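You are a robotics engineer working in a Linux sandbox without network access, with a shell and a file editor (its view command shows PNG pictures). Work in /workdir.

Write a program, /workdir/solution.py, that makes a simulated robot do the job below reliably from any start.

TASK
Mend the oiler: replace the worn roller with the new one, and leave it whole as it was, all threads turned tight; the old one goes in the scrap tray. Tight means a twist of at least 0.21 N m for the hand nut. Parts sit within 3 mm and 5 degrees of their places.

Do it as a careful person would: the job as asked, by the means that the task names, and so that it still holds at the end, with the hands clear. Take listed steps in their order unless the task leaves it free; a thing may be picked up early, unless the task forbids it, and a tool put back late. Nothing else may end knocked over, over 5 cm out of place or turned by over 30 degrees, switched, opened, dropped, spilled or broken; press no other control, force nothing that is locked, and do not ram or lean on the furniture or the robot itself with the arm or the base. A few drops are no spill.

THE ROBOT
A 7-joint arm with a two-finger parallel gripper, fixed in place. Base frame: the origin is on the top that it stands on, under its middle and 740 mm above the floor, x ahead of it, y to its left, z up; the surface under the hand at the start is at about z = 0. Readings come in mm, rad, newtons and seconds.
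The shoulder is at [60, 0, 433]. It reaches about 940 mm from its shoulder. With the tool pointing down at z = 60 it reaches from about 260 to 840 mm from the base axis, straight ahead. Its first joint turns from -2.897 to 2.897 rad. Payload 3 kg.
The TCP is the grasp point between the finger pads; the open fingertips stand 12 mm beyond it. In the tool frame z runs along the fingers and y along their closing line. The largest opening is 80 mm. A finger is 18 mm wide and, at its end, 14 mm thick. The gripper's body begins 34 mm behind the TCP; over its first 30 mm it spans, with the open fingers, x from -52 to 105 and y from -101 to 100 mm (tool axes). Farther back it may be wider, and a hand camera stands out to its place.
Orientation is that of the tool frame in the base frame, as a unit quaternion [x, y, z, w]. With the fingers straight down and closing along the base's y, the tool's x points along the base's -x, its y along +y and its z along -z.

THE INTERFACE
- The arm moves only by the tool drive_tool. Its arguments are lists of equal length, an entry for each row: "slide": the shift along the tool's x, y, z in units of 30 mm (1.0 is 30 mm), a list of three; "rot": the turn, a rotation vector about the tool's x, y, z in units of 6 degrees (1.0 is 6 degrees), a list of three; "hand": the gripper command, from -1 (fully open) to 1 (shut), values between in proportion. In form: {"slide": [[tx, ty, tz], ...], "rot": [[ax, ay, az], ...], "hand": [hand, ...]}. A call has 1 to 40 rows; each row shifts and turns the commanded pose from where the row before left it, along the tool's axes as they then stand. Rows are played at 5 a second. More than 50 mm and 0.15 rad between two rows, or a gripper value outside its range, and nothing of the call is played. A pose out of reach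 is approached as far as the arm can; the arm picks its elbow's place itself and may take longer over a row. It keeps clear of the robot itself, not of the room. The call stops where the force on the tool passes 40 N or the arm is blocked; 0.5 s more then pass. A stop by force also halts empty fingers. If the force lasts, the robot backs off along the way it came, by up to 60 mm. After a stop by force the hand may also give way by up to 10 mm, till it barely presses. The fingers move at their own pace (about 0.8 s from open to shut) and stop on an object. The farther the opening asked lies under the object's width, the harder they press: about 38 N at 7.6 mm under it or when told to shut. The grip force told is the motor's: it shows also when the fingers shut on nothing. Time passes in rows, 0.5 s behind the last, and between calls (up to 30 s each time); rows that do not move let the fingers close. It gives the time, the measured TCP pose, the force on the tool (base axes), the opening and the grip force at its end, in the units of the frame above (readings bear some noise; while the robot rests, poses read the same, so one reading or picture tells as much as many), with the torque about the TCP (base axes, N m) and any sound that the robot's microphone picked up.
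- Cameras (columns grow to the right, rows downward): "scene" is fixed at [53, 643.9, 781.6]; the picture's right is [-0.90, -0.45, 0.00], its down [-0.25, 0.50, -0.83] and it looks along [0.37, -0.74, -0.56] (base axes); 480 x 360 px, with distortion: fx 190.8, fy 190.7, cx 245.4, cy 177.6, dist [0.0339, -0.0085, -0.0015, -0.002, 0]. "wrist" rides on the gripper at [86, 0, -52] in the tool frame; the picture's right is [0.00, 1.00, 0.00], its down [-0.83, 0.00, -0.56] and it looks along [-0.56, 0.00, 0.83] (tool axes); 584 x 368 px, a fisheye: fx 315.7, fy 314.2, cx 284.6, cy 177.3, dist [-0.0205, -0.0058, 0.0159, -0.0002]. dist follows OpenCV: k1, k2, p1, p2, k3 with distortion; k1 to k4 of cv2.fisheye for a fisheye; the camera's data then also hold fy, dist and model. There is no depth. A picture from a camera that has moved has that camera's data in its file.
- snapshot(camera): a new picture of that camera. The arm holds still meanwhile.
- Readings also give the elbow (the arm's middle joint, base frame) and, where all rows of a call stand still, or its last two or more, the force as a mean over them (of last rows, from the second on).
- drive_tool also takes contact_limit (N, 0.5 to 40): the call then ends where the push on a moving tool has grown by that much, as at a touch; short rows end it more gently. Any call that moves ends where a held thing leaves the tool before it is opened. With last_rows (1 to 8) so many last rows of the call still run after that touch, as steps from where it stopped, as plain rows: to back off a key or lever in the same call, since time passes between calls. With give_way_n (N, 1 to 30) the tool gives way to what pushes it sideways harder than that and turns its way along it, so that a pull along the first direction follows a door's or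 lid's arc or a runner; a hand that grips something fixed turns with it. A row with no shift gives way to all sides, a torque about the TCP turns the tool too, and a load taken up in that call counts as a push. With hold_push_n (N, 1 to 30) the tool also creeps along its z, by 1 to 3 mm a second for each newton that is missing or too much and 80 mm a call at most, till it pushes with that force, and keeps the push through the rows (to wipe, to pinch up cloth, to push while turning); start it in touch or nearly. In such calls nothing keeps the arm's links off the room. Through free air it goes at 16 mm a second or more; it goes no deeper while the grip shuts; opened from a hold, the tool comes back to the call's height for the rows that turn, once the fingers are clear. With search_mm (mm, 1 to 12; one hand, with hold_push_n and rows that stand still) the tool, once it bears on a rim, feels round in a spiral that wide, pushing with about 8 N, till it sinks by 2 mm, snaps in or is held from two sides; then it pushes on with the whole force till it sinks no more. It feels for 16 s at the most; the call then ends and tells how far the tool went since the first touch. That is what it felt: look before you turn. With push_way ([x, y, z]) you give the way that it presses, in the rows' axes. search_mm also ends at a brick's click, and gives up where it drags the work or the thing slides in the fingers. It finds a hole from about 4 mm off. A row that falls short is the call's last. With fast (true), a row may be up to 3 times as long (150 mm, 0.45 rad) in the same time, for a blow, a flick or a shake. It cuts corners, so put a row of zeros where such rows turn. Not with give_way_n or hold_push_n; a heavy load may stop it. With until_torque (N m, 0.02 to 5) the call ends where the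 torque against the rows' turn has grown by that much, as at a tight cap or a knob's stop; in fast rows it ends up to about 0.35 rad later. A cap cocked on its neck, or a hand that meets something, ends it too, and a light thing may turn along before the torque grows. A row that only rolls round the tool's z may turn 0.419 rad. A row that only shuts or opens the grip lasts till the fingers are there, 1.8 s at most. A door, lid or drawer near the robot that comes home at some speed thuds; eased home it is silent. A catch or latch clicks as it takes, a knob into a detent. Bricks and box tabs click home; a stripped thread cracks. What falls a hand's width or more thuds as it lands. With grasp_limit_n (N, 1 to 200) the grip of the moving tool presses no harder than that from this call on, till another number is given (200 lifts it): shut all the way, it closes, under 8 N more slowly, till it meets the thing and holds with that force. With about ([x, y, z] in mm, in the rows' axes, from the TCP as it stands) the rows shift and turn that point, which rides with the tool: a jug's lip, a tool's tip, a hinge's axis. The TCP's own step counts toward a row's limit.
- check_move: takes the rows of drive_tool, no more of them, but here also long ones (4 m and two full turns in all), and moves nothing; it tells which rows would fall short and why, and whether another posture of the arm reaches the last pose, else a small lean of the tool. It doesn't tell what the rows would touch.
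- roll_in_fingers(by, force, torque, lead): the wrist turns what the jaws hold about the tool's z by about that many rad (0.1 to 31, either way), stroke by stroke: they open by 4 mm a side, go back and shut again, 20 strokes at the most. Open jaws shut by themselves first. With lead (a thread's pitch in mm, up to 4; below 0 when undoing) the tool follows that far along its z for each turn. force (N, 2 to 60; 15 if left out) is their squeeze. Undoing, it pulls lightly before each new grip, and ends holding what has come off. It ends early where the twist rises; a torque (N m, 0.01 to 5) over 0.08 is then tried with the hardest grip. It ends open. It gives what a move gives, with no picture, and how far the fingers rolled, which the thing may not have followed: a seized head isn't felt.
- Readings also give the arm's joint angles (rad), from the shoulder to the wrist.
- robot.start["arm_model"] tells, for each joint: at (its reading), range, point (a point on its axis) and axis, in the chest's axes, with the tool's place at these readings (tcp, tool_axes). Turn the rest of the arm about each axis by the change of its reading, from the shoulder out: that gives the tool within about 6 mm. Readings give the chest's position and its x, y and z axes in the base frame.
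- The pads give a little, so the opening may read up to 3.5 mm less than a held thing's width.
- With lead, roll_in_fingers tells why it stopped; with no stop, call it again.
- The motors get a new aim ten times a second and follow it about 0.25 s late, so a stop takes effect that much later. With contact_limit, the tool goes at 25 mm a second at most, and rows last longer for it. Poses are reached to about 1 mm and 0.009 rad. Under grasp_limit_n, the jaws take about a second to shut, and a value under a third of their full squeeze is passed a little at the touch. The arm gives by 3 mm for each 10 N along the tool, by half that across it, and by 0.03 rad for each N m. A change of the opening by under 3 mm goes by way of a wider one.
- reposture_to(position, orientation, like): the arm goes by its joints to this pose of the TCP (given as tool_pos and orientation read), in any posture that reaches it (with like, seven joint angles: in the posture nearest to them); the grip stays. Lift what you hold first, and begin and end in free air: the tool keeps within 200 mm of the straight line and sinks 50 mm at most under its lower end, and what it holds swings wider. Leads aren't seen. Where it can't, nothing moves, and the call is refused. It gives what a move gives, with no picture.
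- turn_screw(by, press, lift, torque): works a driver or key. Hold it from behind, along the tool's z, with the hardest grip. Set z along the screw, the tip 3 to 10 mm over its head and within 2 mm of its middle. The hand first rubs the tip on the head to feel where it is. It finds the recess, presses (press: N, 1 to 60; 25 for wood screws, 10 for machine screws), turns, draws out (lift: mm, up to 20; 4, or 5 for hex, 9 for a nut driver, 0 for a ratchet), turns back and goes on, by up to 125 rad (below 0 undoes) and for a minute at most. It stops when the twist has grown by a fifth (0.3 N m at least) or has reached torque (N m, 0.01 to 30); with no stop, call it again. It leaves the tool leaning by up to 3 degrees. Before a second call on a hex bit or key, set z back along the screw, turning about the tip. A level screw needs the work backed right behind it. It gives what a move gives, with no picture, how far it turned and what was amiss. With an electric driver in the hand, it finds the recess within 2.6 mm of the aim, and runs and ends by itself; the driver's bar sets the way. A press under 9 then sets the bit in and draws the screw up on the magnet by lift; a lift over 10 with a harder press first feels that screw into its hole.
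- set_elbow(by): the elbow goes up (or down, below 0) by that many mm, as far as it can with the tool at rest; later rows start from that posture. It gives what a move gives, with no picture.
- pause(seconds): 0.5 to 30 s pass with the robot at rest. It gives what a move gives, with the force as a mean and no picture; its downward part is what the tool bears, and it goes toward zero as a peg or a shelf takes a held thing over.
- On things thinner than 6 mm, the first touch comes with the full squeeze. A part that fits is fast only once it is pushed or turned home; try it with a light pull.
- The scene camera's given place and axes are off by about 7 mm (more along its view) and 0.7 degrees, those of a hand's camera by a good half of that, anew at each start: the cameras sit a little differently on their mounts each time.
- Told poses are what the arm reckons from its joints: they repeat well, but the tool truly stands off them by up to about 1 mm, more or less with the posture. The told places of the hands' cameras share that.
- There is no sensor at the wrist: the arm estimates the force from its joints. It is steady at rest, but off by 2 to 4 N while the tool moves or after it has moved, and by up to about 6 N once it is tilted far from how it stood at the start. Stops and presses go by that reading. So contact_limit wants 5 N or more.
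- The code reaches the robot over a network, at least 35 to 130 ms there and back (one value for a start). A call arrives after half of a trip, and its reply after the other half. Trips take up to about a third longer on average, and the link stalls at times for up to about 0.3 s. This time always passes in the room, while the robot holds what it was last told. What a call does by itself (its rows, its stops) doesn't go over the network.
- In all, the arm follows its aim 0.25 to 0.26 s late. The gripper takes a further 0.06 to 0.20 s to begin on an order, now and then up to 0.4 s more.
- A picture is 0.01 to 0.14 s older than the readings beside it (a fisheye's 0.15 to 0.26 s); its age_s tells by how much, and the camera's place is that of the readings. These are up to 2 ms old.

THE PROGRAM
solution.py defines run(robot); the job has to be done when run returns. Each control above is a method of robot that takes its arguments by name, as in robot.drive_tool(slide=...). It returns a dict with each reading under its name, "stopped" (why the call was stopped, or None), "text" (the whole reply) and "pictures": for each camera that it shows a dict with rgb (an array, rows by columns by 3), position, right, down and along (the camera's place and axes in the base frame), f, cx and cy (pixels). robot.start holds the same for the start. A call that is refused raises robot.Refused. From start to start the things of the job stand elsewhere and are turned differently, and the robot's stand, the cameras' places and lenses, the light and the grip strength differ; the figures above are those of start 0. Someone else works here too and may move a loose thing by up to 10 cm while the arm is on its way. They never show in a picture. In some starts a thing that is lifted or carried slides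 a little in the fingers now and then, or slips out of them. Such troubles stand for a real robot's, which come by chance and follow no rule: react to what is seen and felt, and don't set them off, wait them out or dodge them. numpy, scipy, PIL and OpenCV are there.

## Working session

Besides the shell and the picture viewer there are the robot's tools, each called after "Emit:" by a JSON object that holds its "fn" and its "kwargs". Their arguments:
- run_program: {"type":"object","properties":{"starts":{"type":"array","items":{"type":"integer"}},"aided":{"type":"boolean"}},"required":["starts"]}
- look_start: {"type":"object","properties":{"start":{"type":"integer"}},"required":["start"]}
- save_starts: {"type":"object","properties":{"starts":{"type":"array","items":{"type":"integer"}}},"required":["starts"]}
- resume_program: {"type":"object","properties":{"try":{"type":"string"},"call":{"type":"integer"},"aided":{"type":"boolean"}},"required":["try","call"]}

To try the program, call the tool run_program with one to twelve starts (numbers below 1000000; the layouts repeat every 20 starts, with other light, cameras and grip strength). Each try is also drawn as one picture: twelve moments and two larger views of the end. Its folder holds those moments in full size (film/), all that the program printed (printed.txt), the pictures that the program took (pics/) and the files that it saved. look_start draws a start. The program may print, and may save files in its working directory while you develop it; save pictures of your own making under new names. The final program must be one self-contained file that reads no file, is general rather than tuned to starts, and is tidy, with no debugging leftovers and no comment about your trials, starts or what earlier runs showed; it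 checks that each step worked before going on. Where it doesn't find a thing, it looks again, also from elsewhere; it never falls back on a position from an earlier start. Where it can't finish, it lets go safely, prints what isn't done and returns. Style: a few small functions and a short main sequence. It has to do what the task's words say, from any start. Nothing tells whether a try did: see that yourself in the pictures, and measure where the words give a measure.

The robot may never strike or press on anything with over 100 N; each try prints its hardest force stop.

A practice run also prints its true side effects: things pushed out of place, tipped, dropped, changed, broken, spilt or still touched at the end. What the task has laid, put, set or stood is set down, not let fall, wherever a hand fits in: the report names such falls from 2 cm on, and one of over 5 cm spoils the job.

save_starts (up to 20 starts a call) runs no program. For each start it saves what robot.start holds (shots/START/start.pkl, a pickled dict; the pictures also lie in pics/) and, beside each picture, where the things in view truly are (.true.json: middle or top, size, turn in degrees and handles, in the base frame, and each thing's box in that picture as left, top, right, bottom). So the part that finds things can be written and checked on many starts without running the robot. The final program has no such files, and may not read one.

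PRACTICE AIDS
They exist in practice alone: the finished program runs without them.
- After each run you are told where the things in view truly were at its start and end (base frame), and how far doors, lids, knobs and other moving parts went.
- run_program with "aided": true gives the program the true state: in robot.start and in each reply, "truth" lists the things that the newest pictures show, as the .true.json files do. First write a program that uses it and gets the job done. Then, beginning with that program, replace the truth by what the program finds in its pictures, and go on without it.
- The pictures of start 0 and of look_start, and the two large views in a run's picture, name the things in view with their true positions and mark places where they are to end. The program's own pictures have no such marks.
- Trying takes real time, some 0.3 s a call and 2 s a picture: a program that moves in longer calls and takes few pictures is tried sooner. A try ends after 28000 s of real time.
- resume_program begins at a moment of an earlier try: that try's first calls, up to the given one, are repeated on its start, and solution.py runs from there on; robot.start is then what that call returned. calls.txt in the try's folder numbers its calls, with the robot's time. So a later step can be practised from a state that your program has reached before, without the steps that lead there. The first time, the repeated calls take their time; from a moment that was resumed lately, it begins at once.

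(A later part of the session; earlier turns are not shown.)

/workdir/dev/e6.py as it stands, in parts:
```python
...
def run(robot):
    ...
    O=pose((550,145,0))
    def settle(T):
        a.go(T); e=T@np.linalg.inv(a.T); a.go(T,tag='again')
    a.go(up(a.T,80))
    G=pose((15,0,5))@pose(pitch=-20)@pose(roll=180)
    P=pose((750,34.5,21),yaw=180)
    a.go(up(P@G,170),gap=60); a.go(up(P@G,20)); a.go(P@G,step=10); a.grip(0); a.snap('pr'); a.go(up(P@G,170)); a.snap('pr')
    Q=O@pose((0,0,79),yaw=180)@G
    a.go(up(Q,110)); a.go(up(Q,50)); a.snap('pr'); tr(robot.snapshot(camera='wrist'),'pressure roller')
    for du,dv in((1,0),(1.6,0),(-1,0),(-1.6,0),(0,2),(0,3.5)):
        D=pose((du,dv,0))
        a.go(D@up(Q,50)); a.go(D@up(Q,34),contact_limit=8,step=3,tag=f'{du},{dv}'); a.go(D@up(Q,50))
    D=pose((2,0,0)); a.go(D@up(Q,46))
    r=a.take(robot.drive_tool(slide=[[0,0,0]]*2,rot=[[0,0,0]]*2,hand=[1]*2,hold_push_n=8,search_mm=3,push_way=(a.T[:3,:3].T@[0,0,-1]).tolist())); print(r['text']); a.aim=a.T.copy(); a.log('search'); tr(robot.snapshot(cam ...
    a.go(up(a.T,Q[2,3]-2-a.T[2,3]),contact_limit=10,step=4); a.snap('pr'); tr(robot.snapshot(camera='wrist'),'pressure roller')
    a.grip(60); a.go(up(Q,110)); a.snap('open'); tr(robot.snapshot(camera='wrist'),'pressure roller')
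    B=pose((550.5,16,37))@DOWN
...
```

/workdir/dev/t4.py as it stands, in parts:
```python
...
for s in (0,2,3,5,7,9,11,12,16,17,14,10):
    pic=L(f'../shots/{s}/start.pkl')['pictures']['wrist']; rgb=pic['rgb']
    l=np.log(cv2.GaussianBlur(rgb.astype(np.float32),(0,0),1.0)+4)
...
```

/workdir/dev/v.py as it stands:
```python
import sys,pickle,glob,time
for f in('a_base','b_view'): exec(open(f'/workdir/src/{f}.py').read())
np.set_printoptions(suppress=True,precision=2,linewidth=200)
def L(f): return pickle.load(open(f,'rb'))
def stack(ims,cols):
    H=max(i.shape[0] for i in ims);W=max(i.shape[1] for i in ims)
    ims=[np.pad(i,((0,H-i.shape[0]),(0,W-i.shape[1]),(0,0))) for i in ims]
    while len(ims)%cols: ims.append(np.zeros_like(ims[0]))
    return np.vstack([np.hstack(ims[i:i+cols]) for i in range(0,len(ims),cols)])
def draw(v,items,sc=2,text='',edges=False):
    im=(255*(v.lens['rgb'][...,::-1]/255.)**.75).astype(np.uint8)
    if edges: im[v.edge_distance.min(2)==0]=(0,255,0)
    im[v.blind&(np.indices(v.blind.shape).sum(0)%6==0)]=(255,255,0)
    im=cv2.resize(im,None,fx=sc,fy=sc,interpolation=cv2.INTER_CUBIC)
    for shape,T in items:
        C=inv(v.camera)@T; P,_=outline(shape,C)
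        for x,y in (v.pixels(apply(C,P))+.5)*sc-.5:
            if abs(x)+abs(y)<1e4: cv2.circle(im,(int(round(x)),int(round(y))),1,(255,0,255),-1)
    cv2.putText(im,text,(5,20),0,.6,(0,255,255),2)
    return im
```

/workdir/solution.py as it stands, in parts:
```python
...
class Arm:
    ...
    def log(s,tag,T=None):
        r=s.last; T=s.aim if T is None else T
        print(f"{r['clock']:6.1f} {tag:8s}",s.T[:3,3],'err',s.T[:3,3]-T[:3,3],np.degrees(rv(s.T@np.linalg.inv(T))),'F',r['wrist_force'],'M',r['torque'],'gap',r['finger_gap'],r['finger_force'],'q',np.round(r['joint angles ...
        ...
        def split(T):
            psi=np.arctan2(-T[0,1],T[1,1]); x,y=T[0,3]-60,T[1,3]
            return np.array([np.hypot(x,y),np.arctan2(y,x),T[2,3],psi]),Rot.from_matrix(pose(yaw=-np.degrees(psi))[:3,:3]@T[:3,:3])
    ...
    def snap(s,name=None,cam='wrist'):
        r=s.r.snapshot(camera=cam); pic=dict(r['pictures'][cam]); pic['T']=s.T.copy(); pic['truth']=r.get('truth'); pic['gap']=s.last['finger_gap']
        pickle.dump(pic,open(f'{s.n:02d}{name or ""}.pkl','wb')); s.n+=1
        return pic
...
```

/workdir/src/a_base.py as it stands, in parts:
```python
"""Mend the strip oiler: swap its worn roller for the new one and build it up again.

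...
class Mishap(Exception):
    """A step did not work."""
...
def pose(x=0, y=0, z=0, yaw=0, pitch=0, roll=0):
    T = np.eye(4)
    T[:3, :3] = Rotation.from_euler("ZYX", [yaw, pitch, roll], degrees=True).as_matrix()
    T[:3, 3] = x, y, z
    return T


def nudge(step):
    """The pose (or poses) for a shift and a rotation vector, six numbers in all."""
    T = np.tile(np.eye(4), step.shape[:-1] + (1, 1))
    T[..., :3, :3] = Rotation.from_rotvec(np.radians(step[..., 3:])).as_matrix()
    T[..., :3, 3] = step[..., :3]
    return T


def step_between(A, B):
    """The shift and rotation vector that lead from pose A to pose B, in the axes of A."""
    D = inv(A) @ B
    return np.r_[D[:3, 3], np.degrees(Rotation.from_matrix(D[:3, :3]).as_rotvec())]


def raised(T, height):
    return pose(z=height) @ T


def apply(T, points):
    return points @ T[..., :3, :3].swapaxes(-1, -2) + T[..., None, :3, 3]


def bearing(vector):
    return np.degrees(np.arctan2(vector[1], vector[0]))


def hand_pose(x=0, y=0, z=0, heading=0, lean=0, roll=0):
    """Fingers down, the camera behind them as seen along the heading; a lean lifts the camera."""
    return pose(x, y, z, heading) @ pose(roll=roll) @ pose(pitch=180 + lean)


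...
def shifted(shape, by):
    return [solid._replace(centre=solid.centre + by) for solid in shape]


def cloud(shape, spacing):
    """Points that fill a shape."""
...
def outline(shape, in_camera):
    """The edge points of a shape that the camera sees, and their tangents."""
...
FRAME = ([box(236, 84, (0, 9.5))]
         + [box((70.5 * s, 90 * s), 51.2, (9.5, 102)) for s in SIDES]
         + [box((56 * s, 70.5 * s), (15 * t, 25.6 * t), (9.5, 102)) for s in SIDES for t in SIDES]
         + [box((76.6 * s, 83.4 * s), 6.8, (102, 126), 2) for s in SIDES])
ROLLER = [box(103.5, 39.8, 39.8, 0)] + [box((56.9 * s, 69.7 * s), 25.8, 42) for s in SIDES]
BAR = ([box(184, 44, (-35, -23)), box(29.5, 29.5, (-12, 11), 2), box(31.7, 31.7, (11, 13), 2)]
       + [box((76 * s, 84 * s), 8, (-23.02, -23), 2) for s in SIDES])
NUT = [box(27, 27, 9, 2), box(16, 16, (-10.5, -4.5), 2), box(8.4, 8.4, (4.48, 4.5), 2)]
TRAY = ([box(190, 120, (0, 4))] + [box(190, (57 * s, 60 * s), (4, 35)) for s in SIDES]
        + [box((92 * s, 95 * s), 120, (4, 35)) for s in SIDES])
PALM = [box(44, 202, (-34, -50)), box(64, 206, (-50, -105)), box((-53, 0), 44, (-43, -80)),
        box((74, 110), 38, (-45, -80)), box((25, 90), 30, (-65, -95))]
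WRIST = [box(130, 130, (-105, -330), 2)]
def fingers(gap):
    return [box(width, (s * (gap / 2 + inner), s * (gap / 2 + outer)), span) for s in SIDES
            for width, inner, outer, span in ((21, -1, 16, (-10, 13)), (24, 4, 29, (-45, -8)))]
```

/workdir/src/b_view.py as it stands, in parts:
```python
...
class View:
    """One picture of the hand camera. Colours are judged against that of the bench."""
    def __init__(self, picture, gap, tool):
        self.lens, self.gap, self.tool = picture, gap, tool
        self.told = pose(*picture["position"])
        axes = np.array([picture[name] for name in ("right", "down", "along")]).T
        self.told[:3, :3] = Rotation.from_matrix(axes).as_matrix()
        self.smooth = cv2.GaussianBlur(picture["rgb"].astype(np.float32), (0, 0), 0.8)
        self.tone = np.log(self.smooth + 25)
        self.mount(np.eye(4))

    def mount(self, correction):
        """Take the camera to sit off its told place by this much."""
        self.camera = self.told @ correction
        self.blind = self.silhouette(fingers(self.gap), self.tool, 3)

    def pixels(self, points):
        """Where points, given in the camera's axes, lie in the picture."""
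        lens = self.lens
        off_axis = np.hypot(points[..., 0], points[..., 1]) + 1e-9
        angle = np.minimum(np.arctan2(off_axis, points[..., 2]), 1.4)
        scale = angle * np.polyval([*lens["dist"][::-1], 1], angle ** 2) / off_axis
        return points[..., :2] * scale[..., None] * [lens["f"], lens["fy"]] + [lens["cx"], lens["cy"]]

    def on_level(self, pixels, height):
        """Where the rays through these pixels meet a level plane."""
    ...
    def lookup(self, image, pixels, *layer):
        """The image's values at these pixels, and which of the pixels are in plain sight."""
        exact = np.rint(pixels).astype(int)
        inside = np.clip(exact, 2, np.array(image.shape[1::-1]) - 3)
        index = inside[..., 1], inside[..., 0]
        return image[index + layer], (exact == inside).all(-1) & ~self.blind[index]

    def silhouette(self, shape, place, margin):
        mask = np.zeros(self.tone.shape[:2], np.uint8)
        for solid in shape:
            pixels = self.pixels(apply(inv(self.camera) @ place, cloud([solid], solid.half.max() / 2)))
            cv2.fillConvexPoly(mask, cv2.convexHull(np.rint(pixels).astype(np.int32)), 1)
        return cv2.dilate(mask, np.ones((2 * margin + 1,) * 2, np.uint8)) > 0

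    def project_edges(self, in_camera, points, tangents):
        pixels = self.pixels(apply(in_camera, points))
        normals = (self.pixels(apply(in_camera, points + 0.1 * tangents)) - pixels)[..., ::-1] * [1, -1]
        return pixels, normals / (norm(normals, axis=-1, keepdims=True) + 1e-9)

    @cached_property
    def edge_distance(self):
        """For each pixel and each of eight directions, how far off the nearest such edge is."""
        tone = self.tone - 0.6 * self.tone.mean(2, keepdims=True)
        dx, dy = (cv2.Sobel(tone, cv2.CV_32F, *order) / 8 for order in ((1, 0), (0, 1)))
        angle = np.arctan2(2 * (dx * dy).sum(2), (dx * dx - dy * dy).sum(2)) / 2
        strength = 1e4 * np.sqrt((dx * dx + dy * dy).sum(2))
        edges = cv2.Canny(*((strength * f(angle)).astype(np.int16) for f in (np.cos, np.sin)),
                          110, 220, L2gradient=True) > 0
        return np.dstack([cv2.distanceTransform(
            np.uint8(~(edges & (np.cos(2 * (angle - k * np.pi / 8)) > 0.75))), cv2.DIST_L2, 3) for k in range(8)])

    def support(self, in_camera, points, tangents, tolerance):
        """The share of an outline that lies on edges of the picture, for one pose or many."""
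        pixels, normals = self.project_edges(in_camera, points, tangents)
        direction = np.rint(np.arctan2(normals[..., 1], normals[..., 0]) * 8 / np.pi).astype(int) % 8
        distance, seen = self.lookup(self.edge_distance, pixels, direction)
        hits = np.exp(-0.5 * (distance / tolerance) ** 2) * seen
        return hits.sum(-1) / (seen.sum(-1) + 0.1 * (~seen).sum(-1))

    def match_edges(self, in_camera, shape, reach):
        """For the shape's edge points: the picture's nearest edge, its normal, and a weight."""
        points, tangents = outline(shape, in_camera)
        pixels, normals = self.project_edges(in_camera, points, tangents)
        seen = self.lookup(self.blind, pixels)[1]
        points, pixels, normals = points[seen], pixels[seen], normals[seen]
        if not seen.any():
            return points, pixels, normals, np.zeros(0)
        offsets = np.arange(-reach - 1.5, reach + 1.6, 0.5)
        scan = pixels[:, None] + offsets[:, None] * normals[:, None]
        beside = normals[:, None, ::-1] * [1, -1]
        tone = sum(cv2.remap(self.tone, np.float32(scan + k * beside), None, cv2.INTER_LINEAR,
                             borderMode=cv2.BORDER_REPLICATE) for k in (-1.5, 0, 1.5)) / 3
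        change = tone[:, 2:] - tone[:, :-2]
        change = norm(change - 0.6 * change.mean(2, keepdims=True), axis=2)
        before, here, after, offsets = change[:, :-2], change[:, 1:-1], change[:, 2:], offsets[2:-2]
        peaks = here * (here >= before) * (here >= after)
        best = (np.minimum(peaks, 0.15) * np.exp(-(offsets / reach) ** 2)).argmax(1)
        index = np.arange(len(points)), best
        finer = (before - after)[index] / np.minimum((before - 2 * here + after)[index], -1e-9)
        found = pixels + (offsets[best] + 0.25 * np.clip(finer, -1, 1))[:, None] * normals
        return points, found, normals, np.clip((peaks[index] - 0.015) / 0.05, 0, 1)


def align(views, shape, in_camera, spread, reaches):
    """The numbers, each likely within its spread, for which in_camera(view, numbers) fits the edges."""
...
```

View /workdir/pics/a.png

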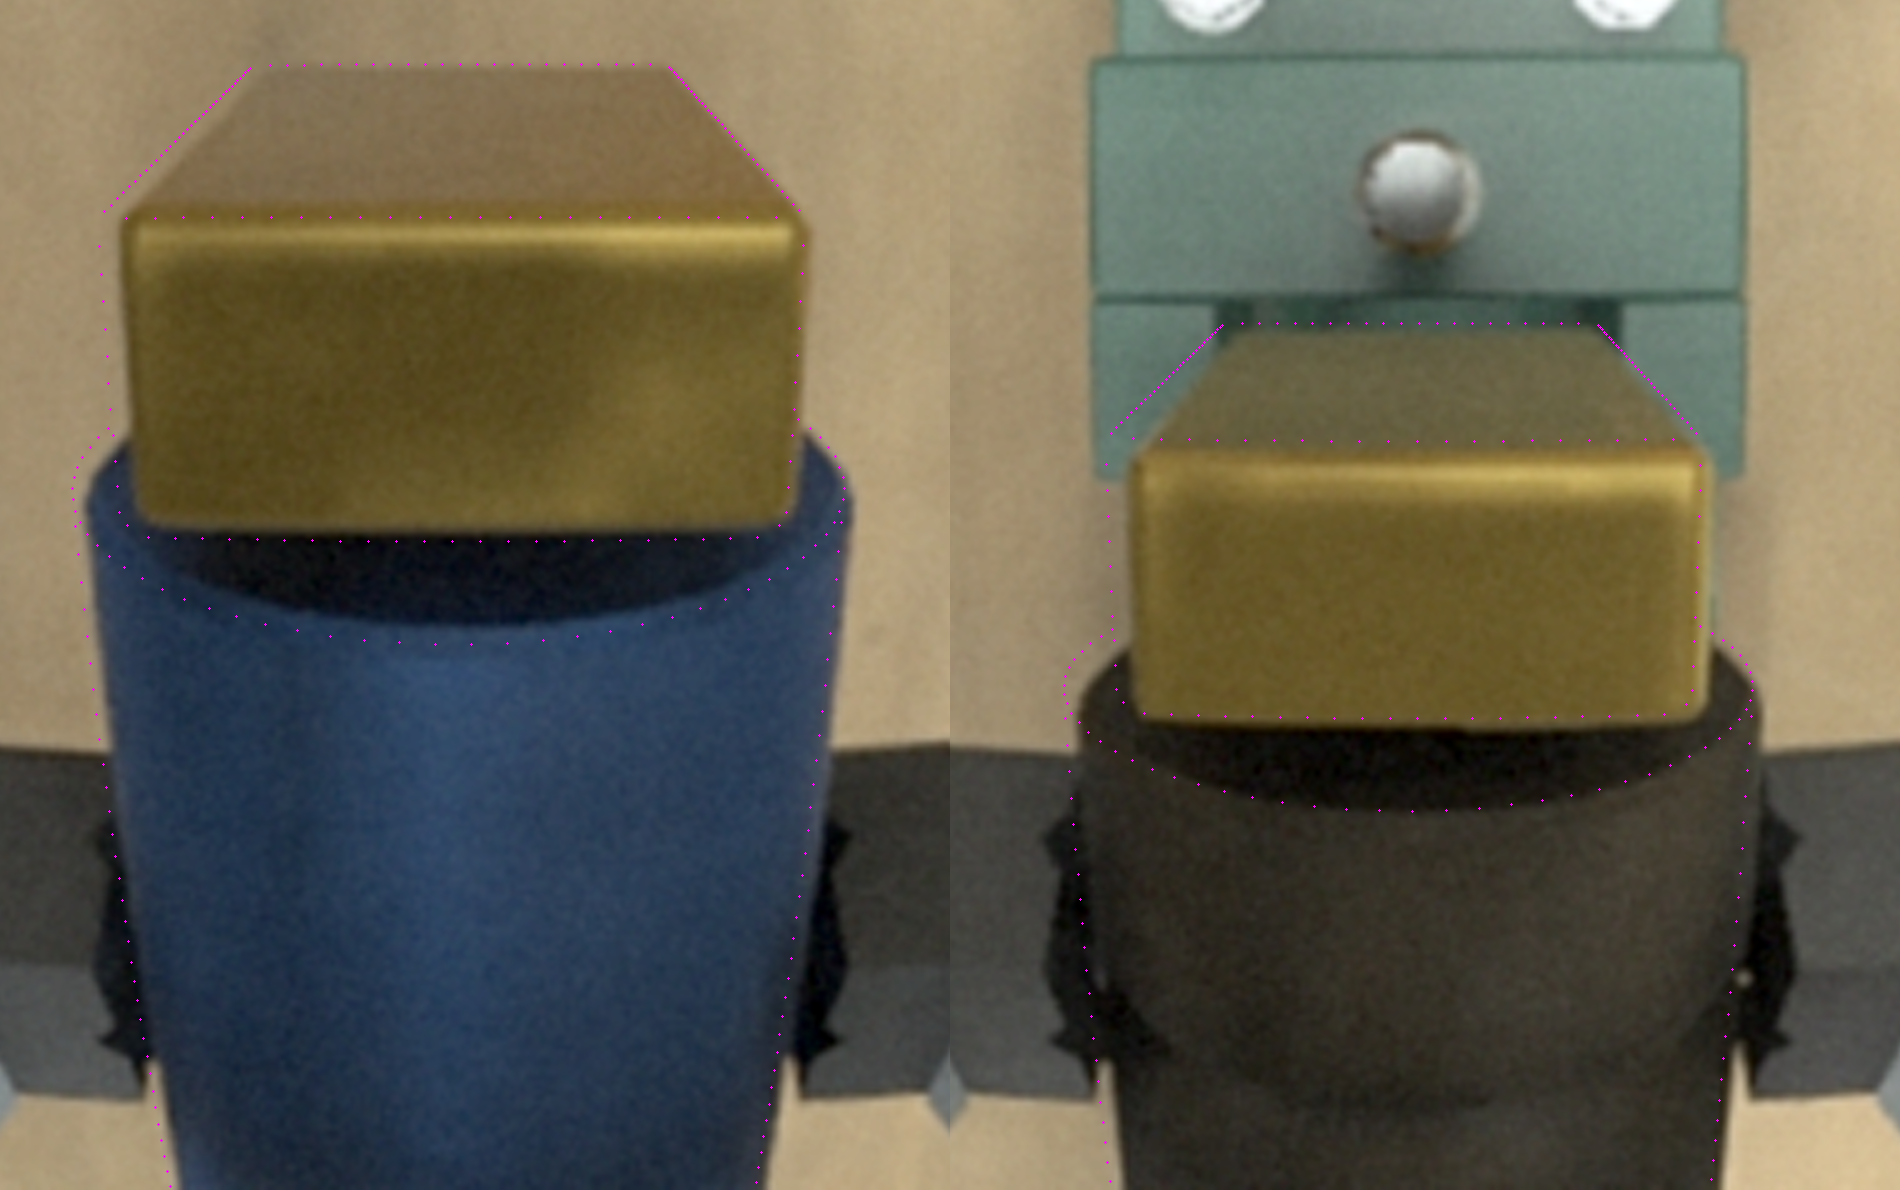

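```bash
cd /workdir/src && python3 - <<'EOF'
s=open('b_view.py').read()
s=s.replace('''        self.smooth = cv2.GaussianBlur(picture["rgb"].astype(np.float32), (0, 0), 0.8)
        self.tone = np.log(self.smooth + 25)
''','''        self.smooth = cv2.GaussianBlur(picture["rgb"].astype(np.float32), (0, 0), 0.9)
        self.tone = np.log(self.smooth + 45)
''')
s=s.replace('''        tone = self.tone - 0.6 * self.tone.mean(2, keepdims=True)
''','''        tone = cv2.GaussianBlur(self.tone - 0.6 * self.tone.mean(2, keepdims=True), (0, 0), 0.9)
''')
s=s.replace('110, 220, L2','110, 180, L2')
s=s.replace('''    def project_edges(''','''    @cached_property
    def colours(self):
        red, green, blue = np.log(cv2.GaussianBlur(self.smooth, (0, 0), 0.8) + 4).transpose(2, 0, 1)
        warm, yellow = red - green, green - blue
        woody = (warm > 0.11) & (warm < 0.4) & (yellow > 0.22) & (yellow < 0.6)
        warm, yellow, light = (tone - np.median(np.r_[tone[woody], usual])
                               for tone, usual in ((warm, 0.2), (yellow, 0.35), (green, 4.8)))
        bleached = (warm < -0.07) & (warm > -0.36) & (yellow > -0.6)
        return {"wood": (warm > -0.07) & (warm < 0.13) & (yellow > -0.12) & (yellow < 0.2) & (light > -0.9),
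                "red": (warm > 0.25) & (yellow < 0.2), "blue": yellow < -0.65,
                "cream": bleached & (light > -0.25), "metal": (bleached & (light > -0.8)) | (yellow > 0.25),
                "brown": (light < -0.6) & (warm > -0.15) & (warm < 0.2) & (yellow > -0.3) & (yellow < 0.2)}

    def patches(self, colour, height):
        """Each patch of a colour, taken to lie at this height: its pose, length, width and share of bench around."""
        mask = cv2.morphologyEx(np.uint8(self.colours[colour] & ~self.blind), cv2.MORPH_OPEN, np.ones((3, 3)))
        for rim in cv2.findContours(mask, cv2.RETR_EXTERNAL, cv2.CHAIN_APPROX_NONE)[0]:
            if len(rim) > 14:
                rim = rim[:, 0]
                (x, y), sides, yaw = cv2.minAreaRect(np.float32(self.on_level(rim, height)))
                outward = rim - rim.mean(0)
                wood, seen = self.lookup(self.colours["wood"], rim + 8 * outward / norm(outward, axis=1)[:, None])
                yield (pose(x, y, height, yaw + 90 * (sides[1] > sides[0])), max(sides), min(sides),
                       (wood & seen).sum() / (seen.sum() + 1))

    def project_edges(''')
s=s.replace("np.minimum(peaks, 0.15)","np.minimum(peaks, 0.12)").replace("(peaks[index] - 0.015) / 0.05","(peaks[index] - 0.014) / 0.04")
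open('b_view.py','w').write(s)
EOF
cat > c_arm.py <<'EOF'


# ---------------------------------------------------------------- moving

SHOULDER = np.array([60, 0, 0])
PITCH = 1.25
STROKE, STROKE_ROWS = 252, 11


def polar(T):
    """Radius, azimuth, height and wrist twist of a hand pose, and what is left of its turn."""
    x, y, z = T[:3, 3] - SHOULDER
    azimuth, heading = bearing((x, y)), bearing(T[:3, 1]) - 90
    twist = (azimuth - heading + 225) % 360 - 225
    return np.array([np.hypot(x, y), azimuth, z, twist]), pose(yaw=-heading) @ pose(*-T[:3, 3]) @ T


def path(A, B, step, turn=8):
    """Poses from A to B that go round the robot and keep the wrist within its range."""
    (a, tilt_a), (b, tilt_b) = polar(A), polar(B)
    change, tilt = b - a, step_between(tilt_a, tilt_b)
    length = norm([change[0], np.radians(change[1]) * max(a[0], b[0]), change[2]])
    count = int(np.ceil(max(1, length / step, (abs(change[1] - change[3]) + norm(tilt)) / turn)))
    poses = []
    for share in np.linspace(0, 1, count + 1)[1:]:
        radius, azimuth, z, twist = a + share * change
        poses.append(pose(*SHOULDER, azimuth) @ pose(radius, 0, z, -twist) @ tilt_a @ nudge(share * tilt))
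    return poses


class Arm:
    """The arm and gripper: aim is the commanded pose, tool the measured one."""

    def __init__(self, robot):
        self.robot, self.opening = robot, 80
        self.note(robot.start)
        self.aim = self.tool

    def note(self, reply):
        self.reply, self.gap = reply, reply["finger_gap"]
        self.tool = pose(*reply["tool_pos"])
        self.tool[:3, :3] = Rotation.from_quat(reply["orientation"]).as_matrix()

    def rows(self, poses):
        steps = np.array([step_between(A, B) for A, B in zip([self.aim] + poses, poses)]).round(5)
        return {"slide": (steps[:, :3] / 30).tolist(), "rot": (steps[:, 3:] / 6).tolist(),
                "hand": [1 - self.opening / 40] * len(poses)}

    def play(self, poses, **options):
        """Go through the poses; tell whether the arm got to the last one."""
        for first in range(0, len(poses), 40):
            part = poses[first:first + 40]
            self.note(self.robot.drive_tool(**self.rows(part), **options))
            if self.reply["stopped"] or "out of reach" in self.reply["text"]:
                self.aim = self.tool
                return False
            self.aim = part[-1]
        return True

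    def go(self, *goals, step=45):
        poses = []
        for A, B in zip((self.aim,) + goals, goals):
            poses += path(A, B, step) + [B]
        if not self.play(poses[:-1]):
            raise Mishap("the arm was stopped on its way")

    def settle(self, goal):
        """Go the last bit slowly, and make up for what the arm still falls short by."""
        self.go(goal, step=5)
        for _ in range(2):
            error = goal[:3, 3] - self.tool[:3, 3]
            if norm(error[:2]) > 0.5:
                self.go(pose(*0.7 * np.clip(error[:2], -2, 2)) @ self.aim)

    def feel(self, rise, limit, step=5):
        """Go straight up or down, minding contact; tell whether the way was free."""
        return self.play(path(self.aim, raised(self.aim, rise), step), contact_limit=limit)

    def grip(self, opening):
        self.opening = opening
        self.play([self.aim])

    def spin(self, angle, lead=0):
        """Roll about the fingers, clockwise from above, advancing by a thread's lead."""
        count = int(np.ceil(abs(angle) / 23))
        poses = [self.aim @ pose(z=lead * share * angle / 360, yaw=share * angle)
                 for share in np.linspace(0, 1, count + 1)[1:]]
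        if not self.play(poses):
            raise Mishap("the wrist was stopped in a turn")

    def can_reach(self, goal):
        if not -205 < polar(goal)[0][3] < 115:
            return False
        above = raised(goal, max(0, 200 - goal[2, 3]))
        poses = path(self.aim, above, 200, 30) + path(above, goal, 100)
        return "would fall short" not in self.robot.check_move(**self.rows(poses))
EOF
cat > d_site.py <<'EOF'


# ---------------------------------------------------------------- the work place

Kind = namedtuple("Kind", "shape colour patch level rest width grips turns seat entry")
LEAN = 26
SPARE_GRIPS = [hand_pose(x, 0, 6 + abs(roll) / 5, 0, lean, roll)
               for roll in (0, 18, -18) for lean in (LEAN, 10, -10) for x in (0, -30, 30)]
FELT = Kind(ROLLER, "cream", (104, 40), 0, 21, 39.7, [hand_pose(-34, 0, 6.5, 0, LEAN)] + SPARE_GRIPS,
            (0, 180), pose(z=37), 86)
HAND_NUT = Kind(NUT, "red", (30, 27), 2, 10.5, 27.1, [hand_pose(z=3.5)], range(0, 360, 45), pose(80, 0, 124.5), 13)
KINDS = {
    "first nut": HAND_NUT._replace(seat=pose(-80, 0, 124.5)),
    "second nut": HAND_NUT,
    "oil bar": Kind(BAR, "metal", (184, 47), -26, 35, 29.8, [hand_pose(0, 0, 1, 0, LEAN), hand_pose(z=2)],
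                    (0, 180), pose(z=137), 25),
    "pressure roller": FELT._replace(colour="blue", grips=[hand_pose(-15, 0, 6.5, 0, LEAN)] + SPARE_GRIPS,
                                     seat=pose(z=79), entry=44),
    "worn roller": FELT._replace(colour="brown"),
    "new roller": FELT,
    "scrap tray": Kind(TRAY, "red", (190, 120), 30, 0, *[None] * 5),
}
CELL, CELLS = 5, 260
LEVELS = (280, 230, 180, 140, 110, 85, 65, 50, 38, 26, 14, 0)


class Site:
    """What is known of the oiler, the loose things and the room around them."""

    def __init__(self, robot):
        self.arm = Arm(robot)
        self.correction = np.eye(4)
        self.oiler, self.relief = None, None
        self.seated = ["worn roller", "pressure roller", "oil bar", "first nut", "second nut"]
        self.loose = {}
        self.held, self.in_hand = None, None

    def seat(self, name):
        return self.oiler @ KINDS[name].seat

    def assembly(self):
        return sum((shifted(KINDS[name].shape, KINDS[name].seat[:3, 3]) for name in self.seated), FRAME)

    def things(self):
        return [(self.assembly(), self.oiler)] + [(KINDS[name].shape, T) for name, T in self.loose.items()]

    # ---- pictures

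    def look(self):
        picture = self.arm.robot.snapshot(camera="wrist")["pictures"]["wrist"]
        view = View(picture, self.arm.gap, self.arm.tool)
        view.mount(self.correction)
        self.camera_in_tool = inv(view.tool) @ view.camera
        return view

    def viewpoint(self, point, heading, lean, distance):
        """The hand pose from which the camera looks straight at a point."""
        camera = hand_pose(heading=heading, lean=lean) @ self.camera_in_tool
        return hand_pose(*(point - camera[:3, 3] - distance * camera[:3, 2]), heading, lean)

    def look_at(self, point, distance, turn=0):
        heading = bearing(point - SHOULDER) + turn
        for lean, further in product((LEAN, 10, -5), (0, 100, 200)):
            goal = self.viewpoint(point, heading, lean, distance + further)
            if self.headroom(goal, self.hand_points()) > 15 and self.arm.can_reach(goal):
                self.travel(goal)
                break
        return self.look()

    def spot_oiler(self, view):
        """Two red nuts, as far apart as the studs, with the oiler's outline under them."""
        nuts = [T[:3, 3] for T, length, width, _ in view.patches("red", 127) if 17 < width and length < 42]
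        fits = [locate(view, self.assembly(), pose(*(a + b)[:2] / 2, yaw=bearing(a - b)), (5, 5, 5, 0.5, 0.5, 2))
                for a, b in combinations(nuts, 2) if abs(norm(a - b) - 160) < 14]
        T, support = max(fits, key=lambda fit: fit[1], default=(None, 0))
        return pose(*T[:2, 3], yaw=bearing(T[:, 0])) if support > 0.45 else None

    def spot(self, name, view):
        """Where the picture shows a loose thing, or None; of several, the nearest to its last place."""
        kind = KINDS[name]
        last = self.loose.get(name, self.oiler)[:2, 3]
        others = [T[:2, 3] for other, T in self.loose.items() if other != name and KINDS[other].shape is kind.shape]
        guesses = [raised(T, -kind.level) for T, *size, bench in view.patches(kind.colour, kind.rest + kind.level)
                   if np.allclose(size, kind.patch, rtol=0.2, atol=5) and bench > 0.3
                   and all(norm(T[:2, 3] - other) > 15 for other in others)]
        for guess in sorted(guesses, key=lambda T: norm(T[:2, 3] - last)):
            T, support = locate(view, kind.shape, guess, (4, 4, 0.5, 0.2, 0.2, 0.01 if kind.shape is NUT else 2))
            if support > 0.5:
                return T
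        return None

    def search(self, name):
        """Look for a loose thing where it last was, then in widening rounds."""
        last = self.loose.get(name, self.oiler)[:3, 3] * [1, 1, 0]
        ring = [last + 170 * pose(yaw=yaw)[:3, 0] for yaw in range(0, 360, 90)]
        for point, distance, turn in [(last, 260, 0), (last, 400, -80)] + [(point, 380, 0) for point in ring]:
            place = self.spot(name, self.look_at(point, distance, turn))
            if place is not None:
                self.loose[name] = place
                return
        raise Mishap(f"the {name} was not found")

    # ---- room

    def cell(self, points):
        index = np.rint((points[..., :2] - self.corner) / CELL).astype(int).clip(0, CELLS - 1)
        return index[..., 0], index[..., 1]

    def carve(self, views):
        """Map how high unknown things may stand: wherever the bench shows through, there is air."""
        self.corner = self.oiler[:2, 3] - CELL * CELLS / 2
        ground = self.corner + CELL * np.indices((CELLS, CELLS)).transpose(1, 2, 0)
        self.relief = np.full((CELLS, CELLS), LEVELS[0], np.float32)
        for view in views:
            clear = np.any([view.colours["wood"]] + [view.silhouette(*thing, 5) for thing in self.things()], 0)
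            clear = cv2.medianBlur(np.uint8(clear), 3) > 0
            for level in LEVELS:
                points = np.dstack([ground, np.full((CELLS, CELLS), level)])
                free, seen = view.lookup(clear, view.pixels(apply(inv(view.camera), points)))
                self.relief[free & seen] = np.minimum(self.relief[free & seen], level)

    def heights(self, margin, without=None):
        """The height of everything on the bench, widened by a margin."""
        heights = self.relief.copy()
        for shape, place in self.things():
            if place is not without:
                points = apply(place, cloud(shape, 4))
                np.maximum.at(heights, self.cell(points), points[:, 2])
        size = 2 * round(margin / CELL) + 1
        heights = cv2.dilate(heights, cv2.getStructuringElement(cv2.MORPH_ELLIPSE, (size, size)))
        return np.where(heights > 0, heights + 3, -10)

    def hand_points(self, gap=None):
        points = [cloud(PALM + fingers(gap or self.arm.opening), 12), cloud(WRIST, 30)]
        return np.vstack(points + ([apply(self.in_hand, cloud(KINDS[self.held].shape, 12))] if self.held else []))

    def headroom(self, tools, points, margin=10, without=None):
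        """How far the points, riding on each hand pose, stay above what is under them."""
        points = apply(np.array(tools), points)
        return (points[..., 2] - self.heights(margin, without)[self.cell(points)]).min(-1)

    def travel(self, goal):
        """Go up, across at a height that clears everything, and down to the goal."""
        start = self.arm.aim
        level = max(start[2, 3], goal[2, 3])
        start, above = (raised(T, level - T[2, 3]) for T in (start, goal))
        lift = max(0, 12 - self.headroom([start] + path(start, above, 20), self.hand_points(), 15).min())
        self.arm.go(raised(start, lift), raised(above, lift), goal)


# ---------------------------------------------------------------- the survey

def find_oiler(site):
    """Turn the camera about; failing that, try again from above the bench that was seen."""
    arm = site.arm
    spot = arm.tool[:3, 3]
    for _ in range(3):
        bench = [spot[:2]]
        for turn in (None, 0, 70, -70, -110, 150):
            if turn is not None:
                arm.go(hand_pose(*spot[:2], 430, bearing(spot - SHOULDER) + turn, 10))
            view = site.look()
            site.oiler = site.spot_oiler(view)
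            if site.oiler is not None:
                return
            bench += list(view.on_level(np.argwhere(view.colours["wood"])[::100, ::-1], 0))
        middle = np.median(bench, 0) - SHOULDER[:2]
        spot = SHOULDER + np.r_[middle * np.clip(norm(middle), 400, 550) / norm(middle), 0]
    raise Mishap("the oiler was not found")


def calibrate(site, views):
    """Fit the oiler's place and the camera's true seat on the hand to several pictures."""
    shape, spread = site.assembly(), np.array([3, 3, 6, 0.6, 0.6, 0.6, 10, 10, 0.7, 0.05, 0.05, 3])
    for view in views:
        view.mount(site.correction)
    numbers = align(views, shape, lambda view, x: inv(view.camera @ nudge(x[:6])) @ site.oiler @ nudge(x[6:]),
                    spread, (14, 10, 6, 4, 3, 2, 2))
    site.correction, site.oiler = site.correction @ nudge(numbers[:6]), site.oiler @ nudge(numbers[6:])
    for view in views:
        view.mount(site.correction)
    places = [inv(view.camera) @ site.oiler for view in views]
    if np.median([view.support(T, *outline(shape, T), 2) for view, T in zip(views, places)]) < 0.5:
        raise Mishap("the oiler's outline does not fit the pictures")


def survey(site):
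    """Find the oiler, the new roller and the tray, and map the free room."""
    find_oiler(site)
    top, radial = raised(site.oiler, 110)[:3, 3], bearing(site.oiler[:3, 3] - SHOULDER)
    site.arm.go(raised(site.arm.aim, 20))
    views = []
    for turn, lean, distance in ((-85, 25, 360), (0, 25, 360), (85, 25, 360), (170, 25, 360),
                                 (160, 5, 230), (70, 34, 190), (-10, 0, 220), (-80, 10, 210)):
        goal = site.viewpoint(top, radial + turn, lean, distance)
        if site.arm.can_reach(goal):
            site.arm.go(goal)
            views.append(site.look())
    calibrate(site, views)
    for name, view in product(("new roller", "scrap tray"), views):
        if name not in site.loose and (place := site.spot(name, view)) is not None:
            site.loose[name] = place
    site.carve(views)
    for name in {"new roller", "scrap tray"} - set(site.loose):
        site.search(name)
EOF
cat > ../dev/debug.py <<'EOF'


# ======== practice wrapper
import pickle as _pk, time as _tm
np.set_printoptions(suppress=True,precision=2,linewidth=250)
_S={'n':0,'t0':_tm.time(),'truth':None}
class _Spy:
    def __init__(s,r): s._r=r; s.start=r.start; s.Refused=r.Refused; s.last=r.start
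    def __getattr__(s,k):
        f=getattr(s._r,k)
        def g(**kw):
            r=f(**kw)
            if k=='snapshot':
                _S['truth']=r.get('truth'); p=dict(r['pictures'][kw['camera']]); p['truth']=r.get('truth'); p['gap']=s.last['finger_gap']
                p['T']=pose(*s.last['tool_pos']); p['T'][:3,:3]=Rotation.from_quat(s.last['orientation']).as_matrix()
                st=_S.get('site')
                if st: p['state']={a:getattr(st,a,None) for a in('correction','oiler','seated','loose','held','in_hand')}
                _pk.dump(p,open(f"v{_S['n']:03d}.pkl",'wb')); print(f"       PIC {_S['n']}"); _S['n']+=1
            elif k=='check_move':
                if 'would fall short' in r: print('       check:',r['text'][:150])
            else:
                s.last=r; o={a:b for a,b in kw.items() if a not in('slide','rot','hand')}
                print(f"{r['clock']:6.1f} {k[:5]} n{len(kw.get('hand',[]))}",o or '',r['tool_pos'],'F',r['wrist_force'],'gap',r['finger_gap'],r['finger_force'],'q',np.round(r['joint angles'],2),(r['stopped'] or '')[:90],'OUT' if 'out of reach' in r['text'] else '',[l for l in r['text'].split('\n') if 'sound' in l or 'heard' in l or 'rolled' in l] or '')
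            return r
        return g
def _p(T): return None if T is None else np.r_[T[:3,3],Rotation.from_matrix(T[:3,:3]).as_euler('ZYX',degrees=True)]
def _truth(name):
    name={'first nut':'hand nut','second nut':'hand nut'}.get(name,name)
    return [(t.get('centre'),t.get('yaw'),t.get('tilt')) for t in _S['truth'] or [] if t['name']==name]
_locate=locate
def locate(view,shape,guess,spread):
    T,q=_locate(view,shape,guess,spread); nm={id(ROLLER):'ROLLER',id(BAR):'BAR',id(NUT):'NUT',id(TRAY):'TRAY'}.get(id(shape),'oiler')
    print('       locate',nm,_p(T),'moved',step_between(guess,T),'q',round(q,2)); return T,q
_init=Site.__init__
def _i(s,r): _init(s,r); _S['site']=s
Site.__init__=_i
def _wrap(fn):
    f=globals().get(fn)
    if f is None: return
    def g(site,*a,**k):
        print('==',fn,[x for x in a if isinstance(x,str)],f"real {_tm.time()-_S['t0']:.0f}")
        try: r=f(site,*a,**k)
        except Mishap as e: print('!! MISHAP in',fn,':',e); raise
        if fn=='calibrate': print('   FIX',step_between(np.eye(4),site.correction),'OILER',_p(site.oiler))
        if fn=='survey': print('   LOOSE',{n:_p(T) for n,T in site.loose.items()}); _pk.dump((site.relief,site.corner,site.heights(5)),open('relief.pkl','wb'))
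        if fn=='gauge': print('   INHAND',site.held,step_between(inv(KINDS[site.held].grips[0]),site.in_hand),'at',_p(site.arm.tool@site.in_hand),'truth',_truth(site.held))
        return r
    globals()[fn]=g
for _f in 'find_oiler calibrate survey take gauge park insert scrap unscrew screw_on check_seated set_down choose_grip regrip recover'.split(): _wrap(_f)
_run=run
def run(robot):
    _run(_Spy(robot)); print('END real',round(_tm.time()-_S['t0']),'cpu',round(_tm.process_time()))
EOF
cat > ../dev/e9.py <<'EOF'


def run(robot):
    site=Site(robot)
    try:
        survey(site)
        for n in site.loose: site.search(n)
    except Mishap as e: print('FAIL',e)
EOF
cd /workdir && cat src/a_base.py src/b_view.py src/c_arm.py src/d_site.py dev/e9.py dev/debug.py > solution.py && sed -i "s/for f in('a_base','b_view')/for f in('a_base','b_view','c_arm','d_site')/" dev/v.py && cat > dev/t7.py <<'EOF'
from v import *
class R: pass
for s in range(20):
    r=R(); r.start=L(f'../shots/{s}/start.pkl'); site=Site(r); v=View(r.start['pictures']['wrist'],80,site.arm.tool)
    t=time.time(); O=site.spot_oiler(v)
    print(s,None if O is None else (O[:2,3],round(bearing(O[:,0]),1)),[ (round(l),round(w)) for T,l,w,b in v.patches('red',127)],round(time.time()-t,1),end=' ')
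    site.oiler=np.eye(4)
    for n in('new roller','scrap tray'):
        T=site.spot(n,v); print(n,None if T is None else (T[:2,3],round(bearing(T[:,0]),1)),end=' ')
    print()
EOF
cd dev && python3 t7.py | sed 's/np.float64//g;s/array//g'
```

```text
0 (([ 459.89, -181.63]), (-44.8)) [(22, 13), (159, 111), (34, 28), (31, 28)] 0.6 new roller None scrap tray (([ 716.63, -314.06]), (132.9)) 
1 (([544.35, 143.79]), (-0.4)) [(163, 91), (35, 27), (24, 12), (31, 26)] 0.6 new roller None scrap tray (([821.28, 232.18]), (176.6)) 
2 (([526.7 , 249.32]), (44.7)) [(19, 7), (12, 6), (12, 9), (37, 28), (30, 25), (121, 90)] 0.6 new roller (([649.72, 151.62]), (57.2)) scrap tray (([392.54, -11.12]), (41.8)) 
3 None [(19, 16), (10, 6), (200, 109), (26, 25)] 0.0 new roller (([  81.38, -241.22]), (124.3)) scrap tray None 
4 (([494.88, 244.  ]), (-0.5)) [(13, 8), (150, 90), (31, 26), (12, 7), (27, 24)] 0.6 new roller (([425.42,  83.1 ]), (63.4)) scrap tray (([768.19, 331.54]), (178.1)) 
5 None [(13, 4), (184, 103), (28, 28)] 0.0 new roller (([379.38,  75.8 ]), (90.6)) scrap tray None 
6 (([499.85, 242.51]), (-0.1)) [(39, 28), (165, 89), (10, 4), (12, 6), (34, 27), (24, 14)] 0.6 new roller (([283.03, 284.78]), (50.5)) scrap tray (([777.3 , 332.38]), (176.9)) 
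7 (([547.43, 144.45]), (-0.1)) [(163, 93), (32, 27), (14, 7), (12, 9), (10, 7), (28, 26), (9, 8), (19, 8)] 0.4 new roller None scrap tray (([828.99, 235.92]), (178.1)) 
8 (([551.28, 240.79]), (-0.5)) [(36, 22), (182, 90), (37, 23), (24, 11)] 0.4 new roller (([343.76, 358.39]), (156.2)) scrap tray None 
9 None [(23, 12), (10, 5), (10, 5), (10, 7), (10, 8), (149, 45)] 0.0 new roller None scrap tray None 
10 (([245.27, 393.81]), (89.7)) [(35, 25), (35, 27), (158, 114)] 0.4 new roller None scrap tray (([333.07, 116.57]), (86.9)) 
11 None [(165, 124), (20, 18), (9, 8), (8, 7), (12, 7), (12, 6), (26, 26)] 0.0 new roller (([688.52, 135.07]), (63.9)) scrap tray None 
12 (([535.64, 244.56]), (44.7)) [(32, 24), (35, 26), (145, 96), (21, 10)] 0.5 new roller (([399.6 , 273.57]), (32.6)) scrap tray (([643.85, 484.15]), (41.9)) 
13 (([ 560.28, -214.66]), (-45.1)) [(21, 13), (162, 93), (32, 26), (28, 25)] 0.6 new roller (([ 450.5 , -267.46]), (132.3)) scrap tray (([ 816.58, -341.82]), (133.8)) 
14 (([456.32, 195.52]), (-0.0)) [(34, 25), (169, 93), (19, 8), (30, 24)] 0.5 new roller (([327.65, 321.63]), (34.8)) scrap tray (([720.65, 290.6 ]), (177.4)) 
15 None [(43, 24), (183, 91), (20, 6)] 0.0 new roller (([535.83, 337.62]), (141.7)) scrap tray None 
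16 None [(46, 20)] 0.0 new roller None scrap tray None 
17 (([447.51, 143.32]), (-0.2)) [(157, 90), (31, 26), (10, 5), (11, 7), (8, 5), (29, 27)] 0.6 new roller None scrap tray (([723.99, 233.65]), (177.0)) 
18 None [(175, 110), (20, 16), (35, 27)] 0.0 new roller (([ 279.38, -142.33]), (68.7)) scrap tray (([ 741.43, -348.97]), (134.8)) 
19 (([548.51, 241.59]), (0.2)) [(155, 90), (31, 25), (10, 6), (8, 6), (19, 18), (28, 25)] 0.5 new roller None scrap tray (([819.07, 331.92]), (177.6)) 
```

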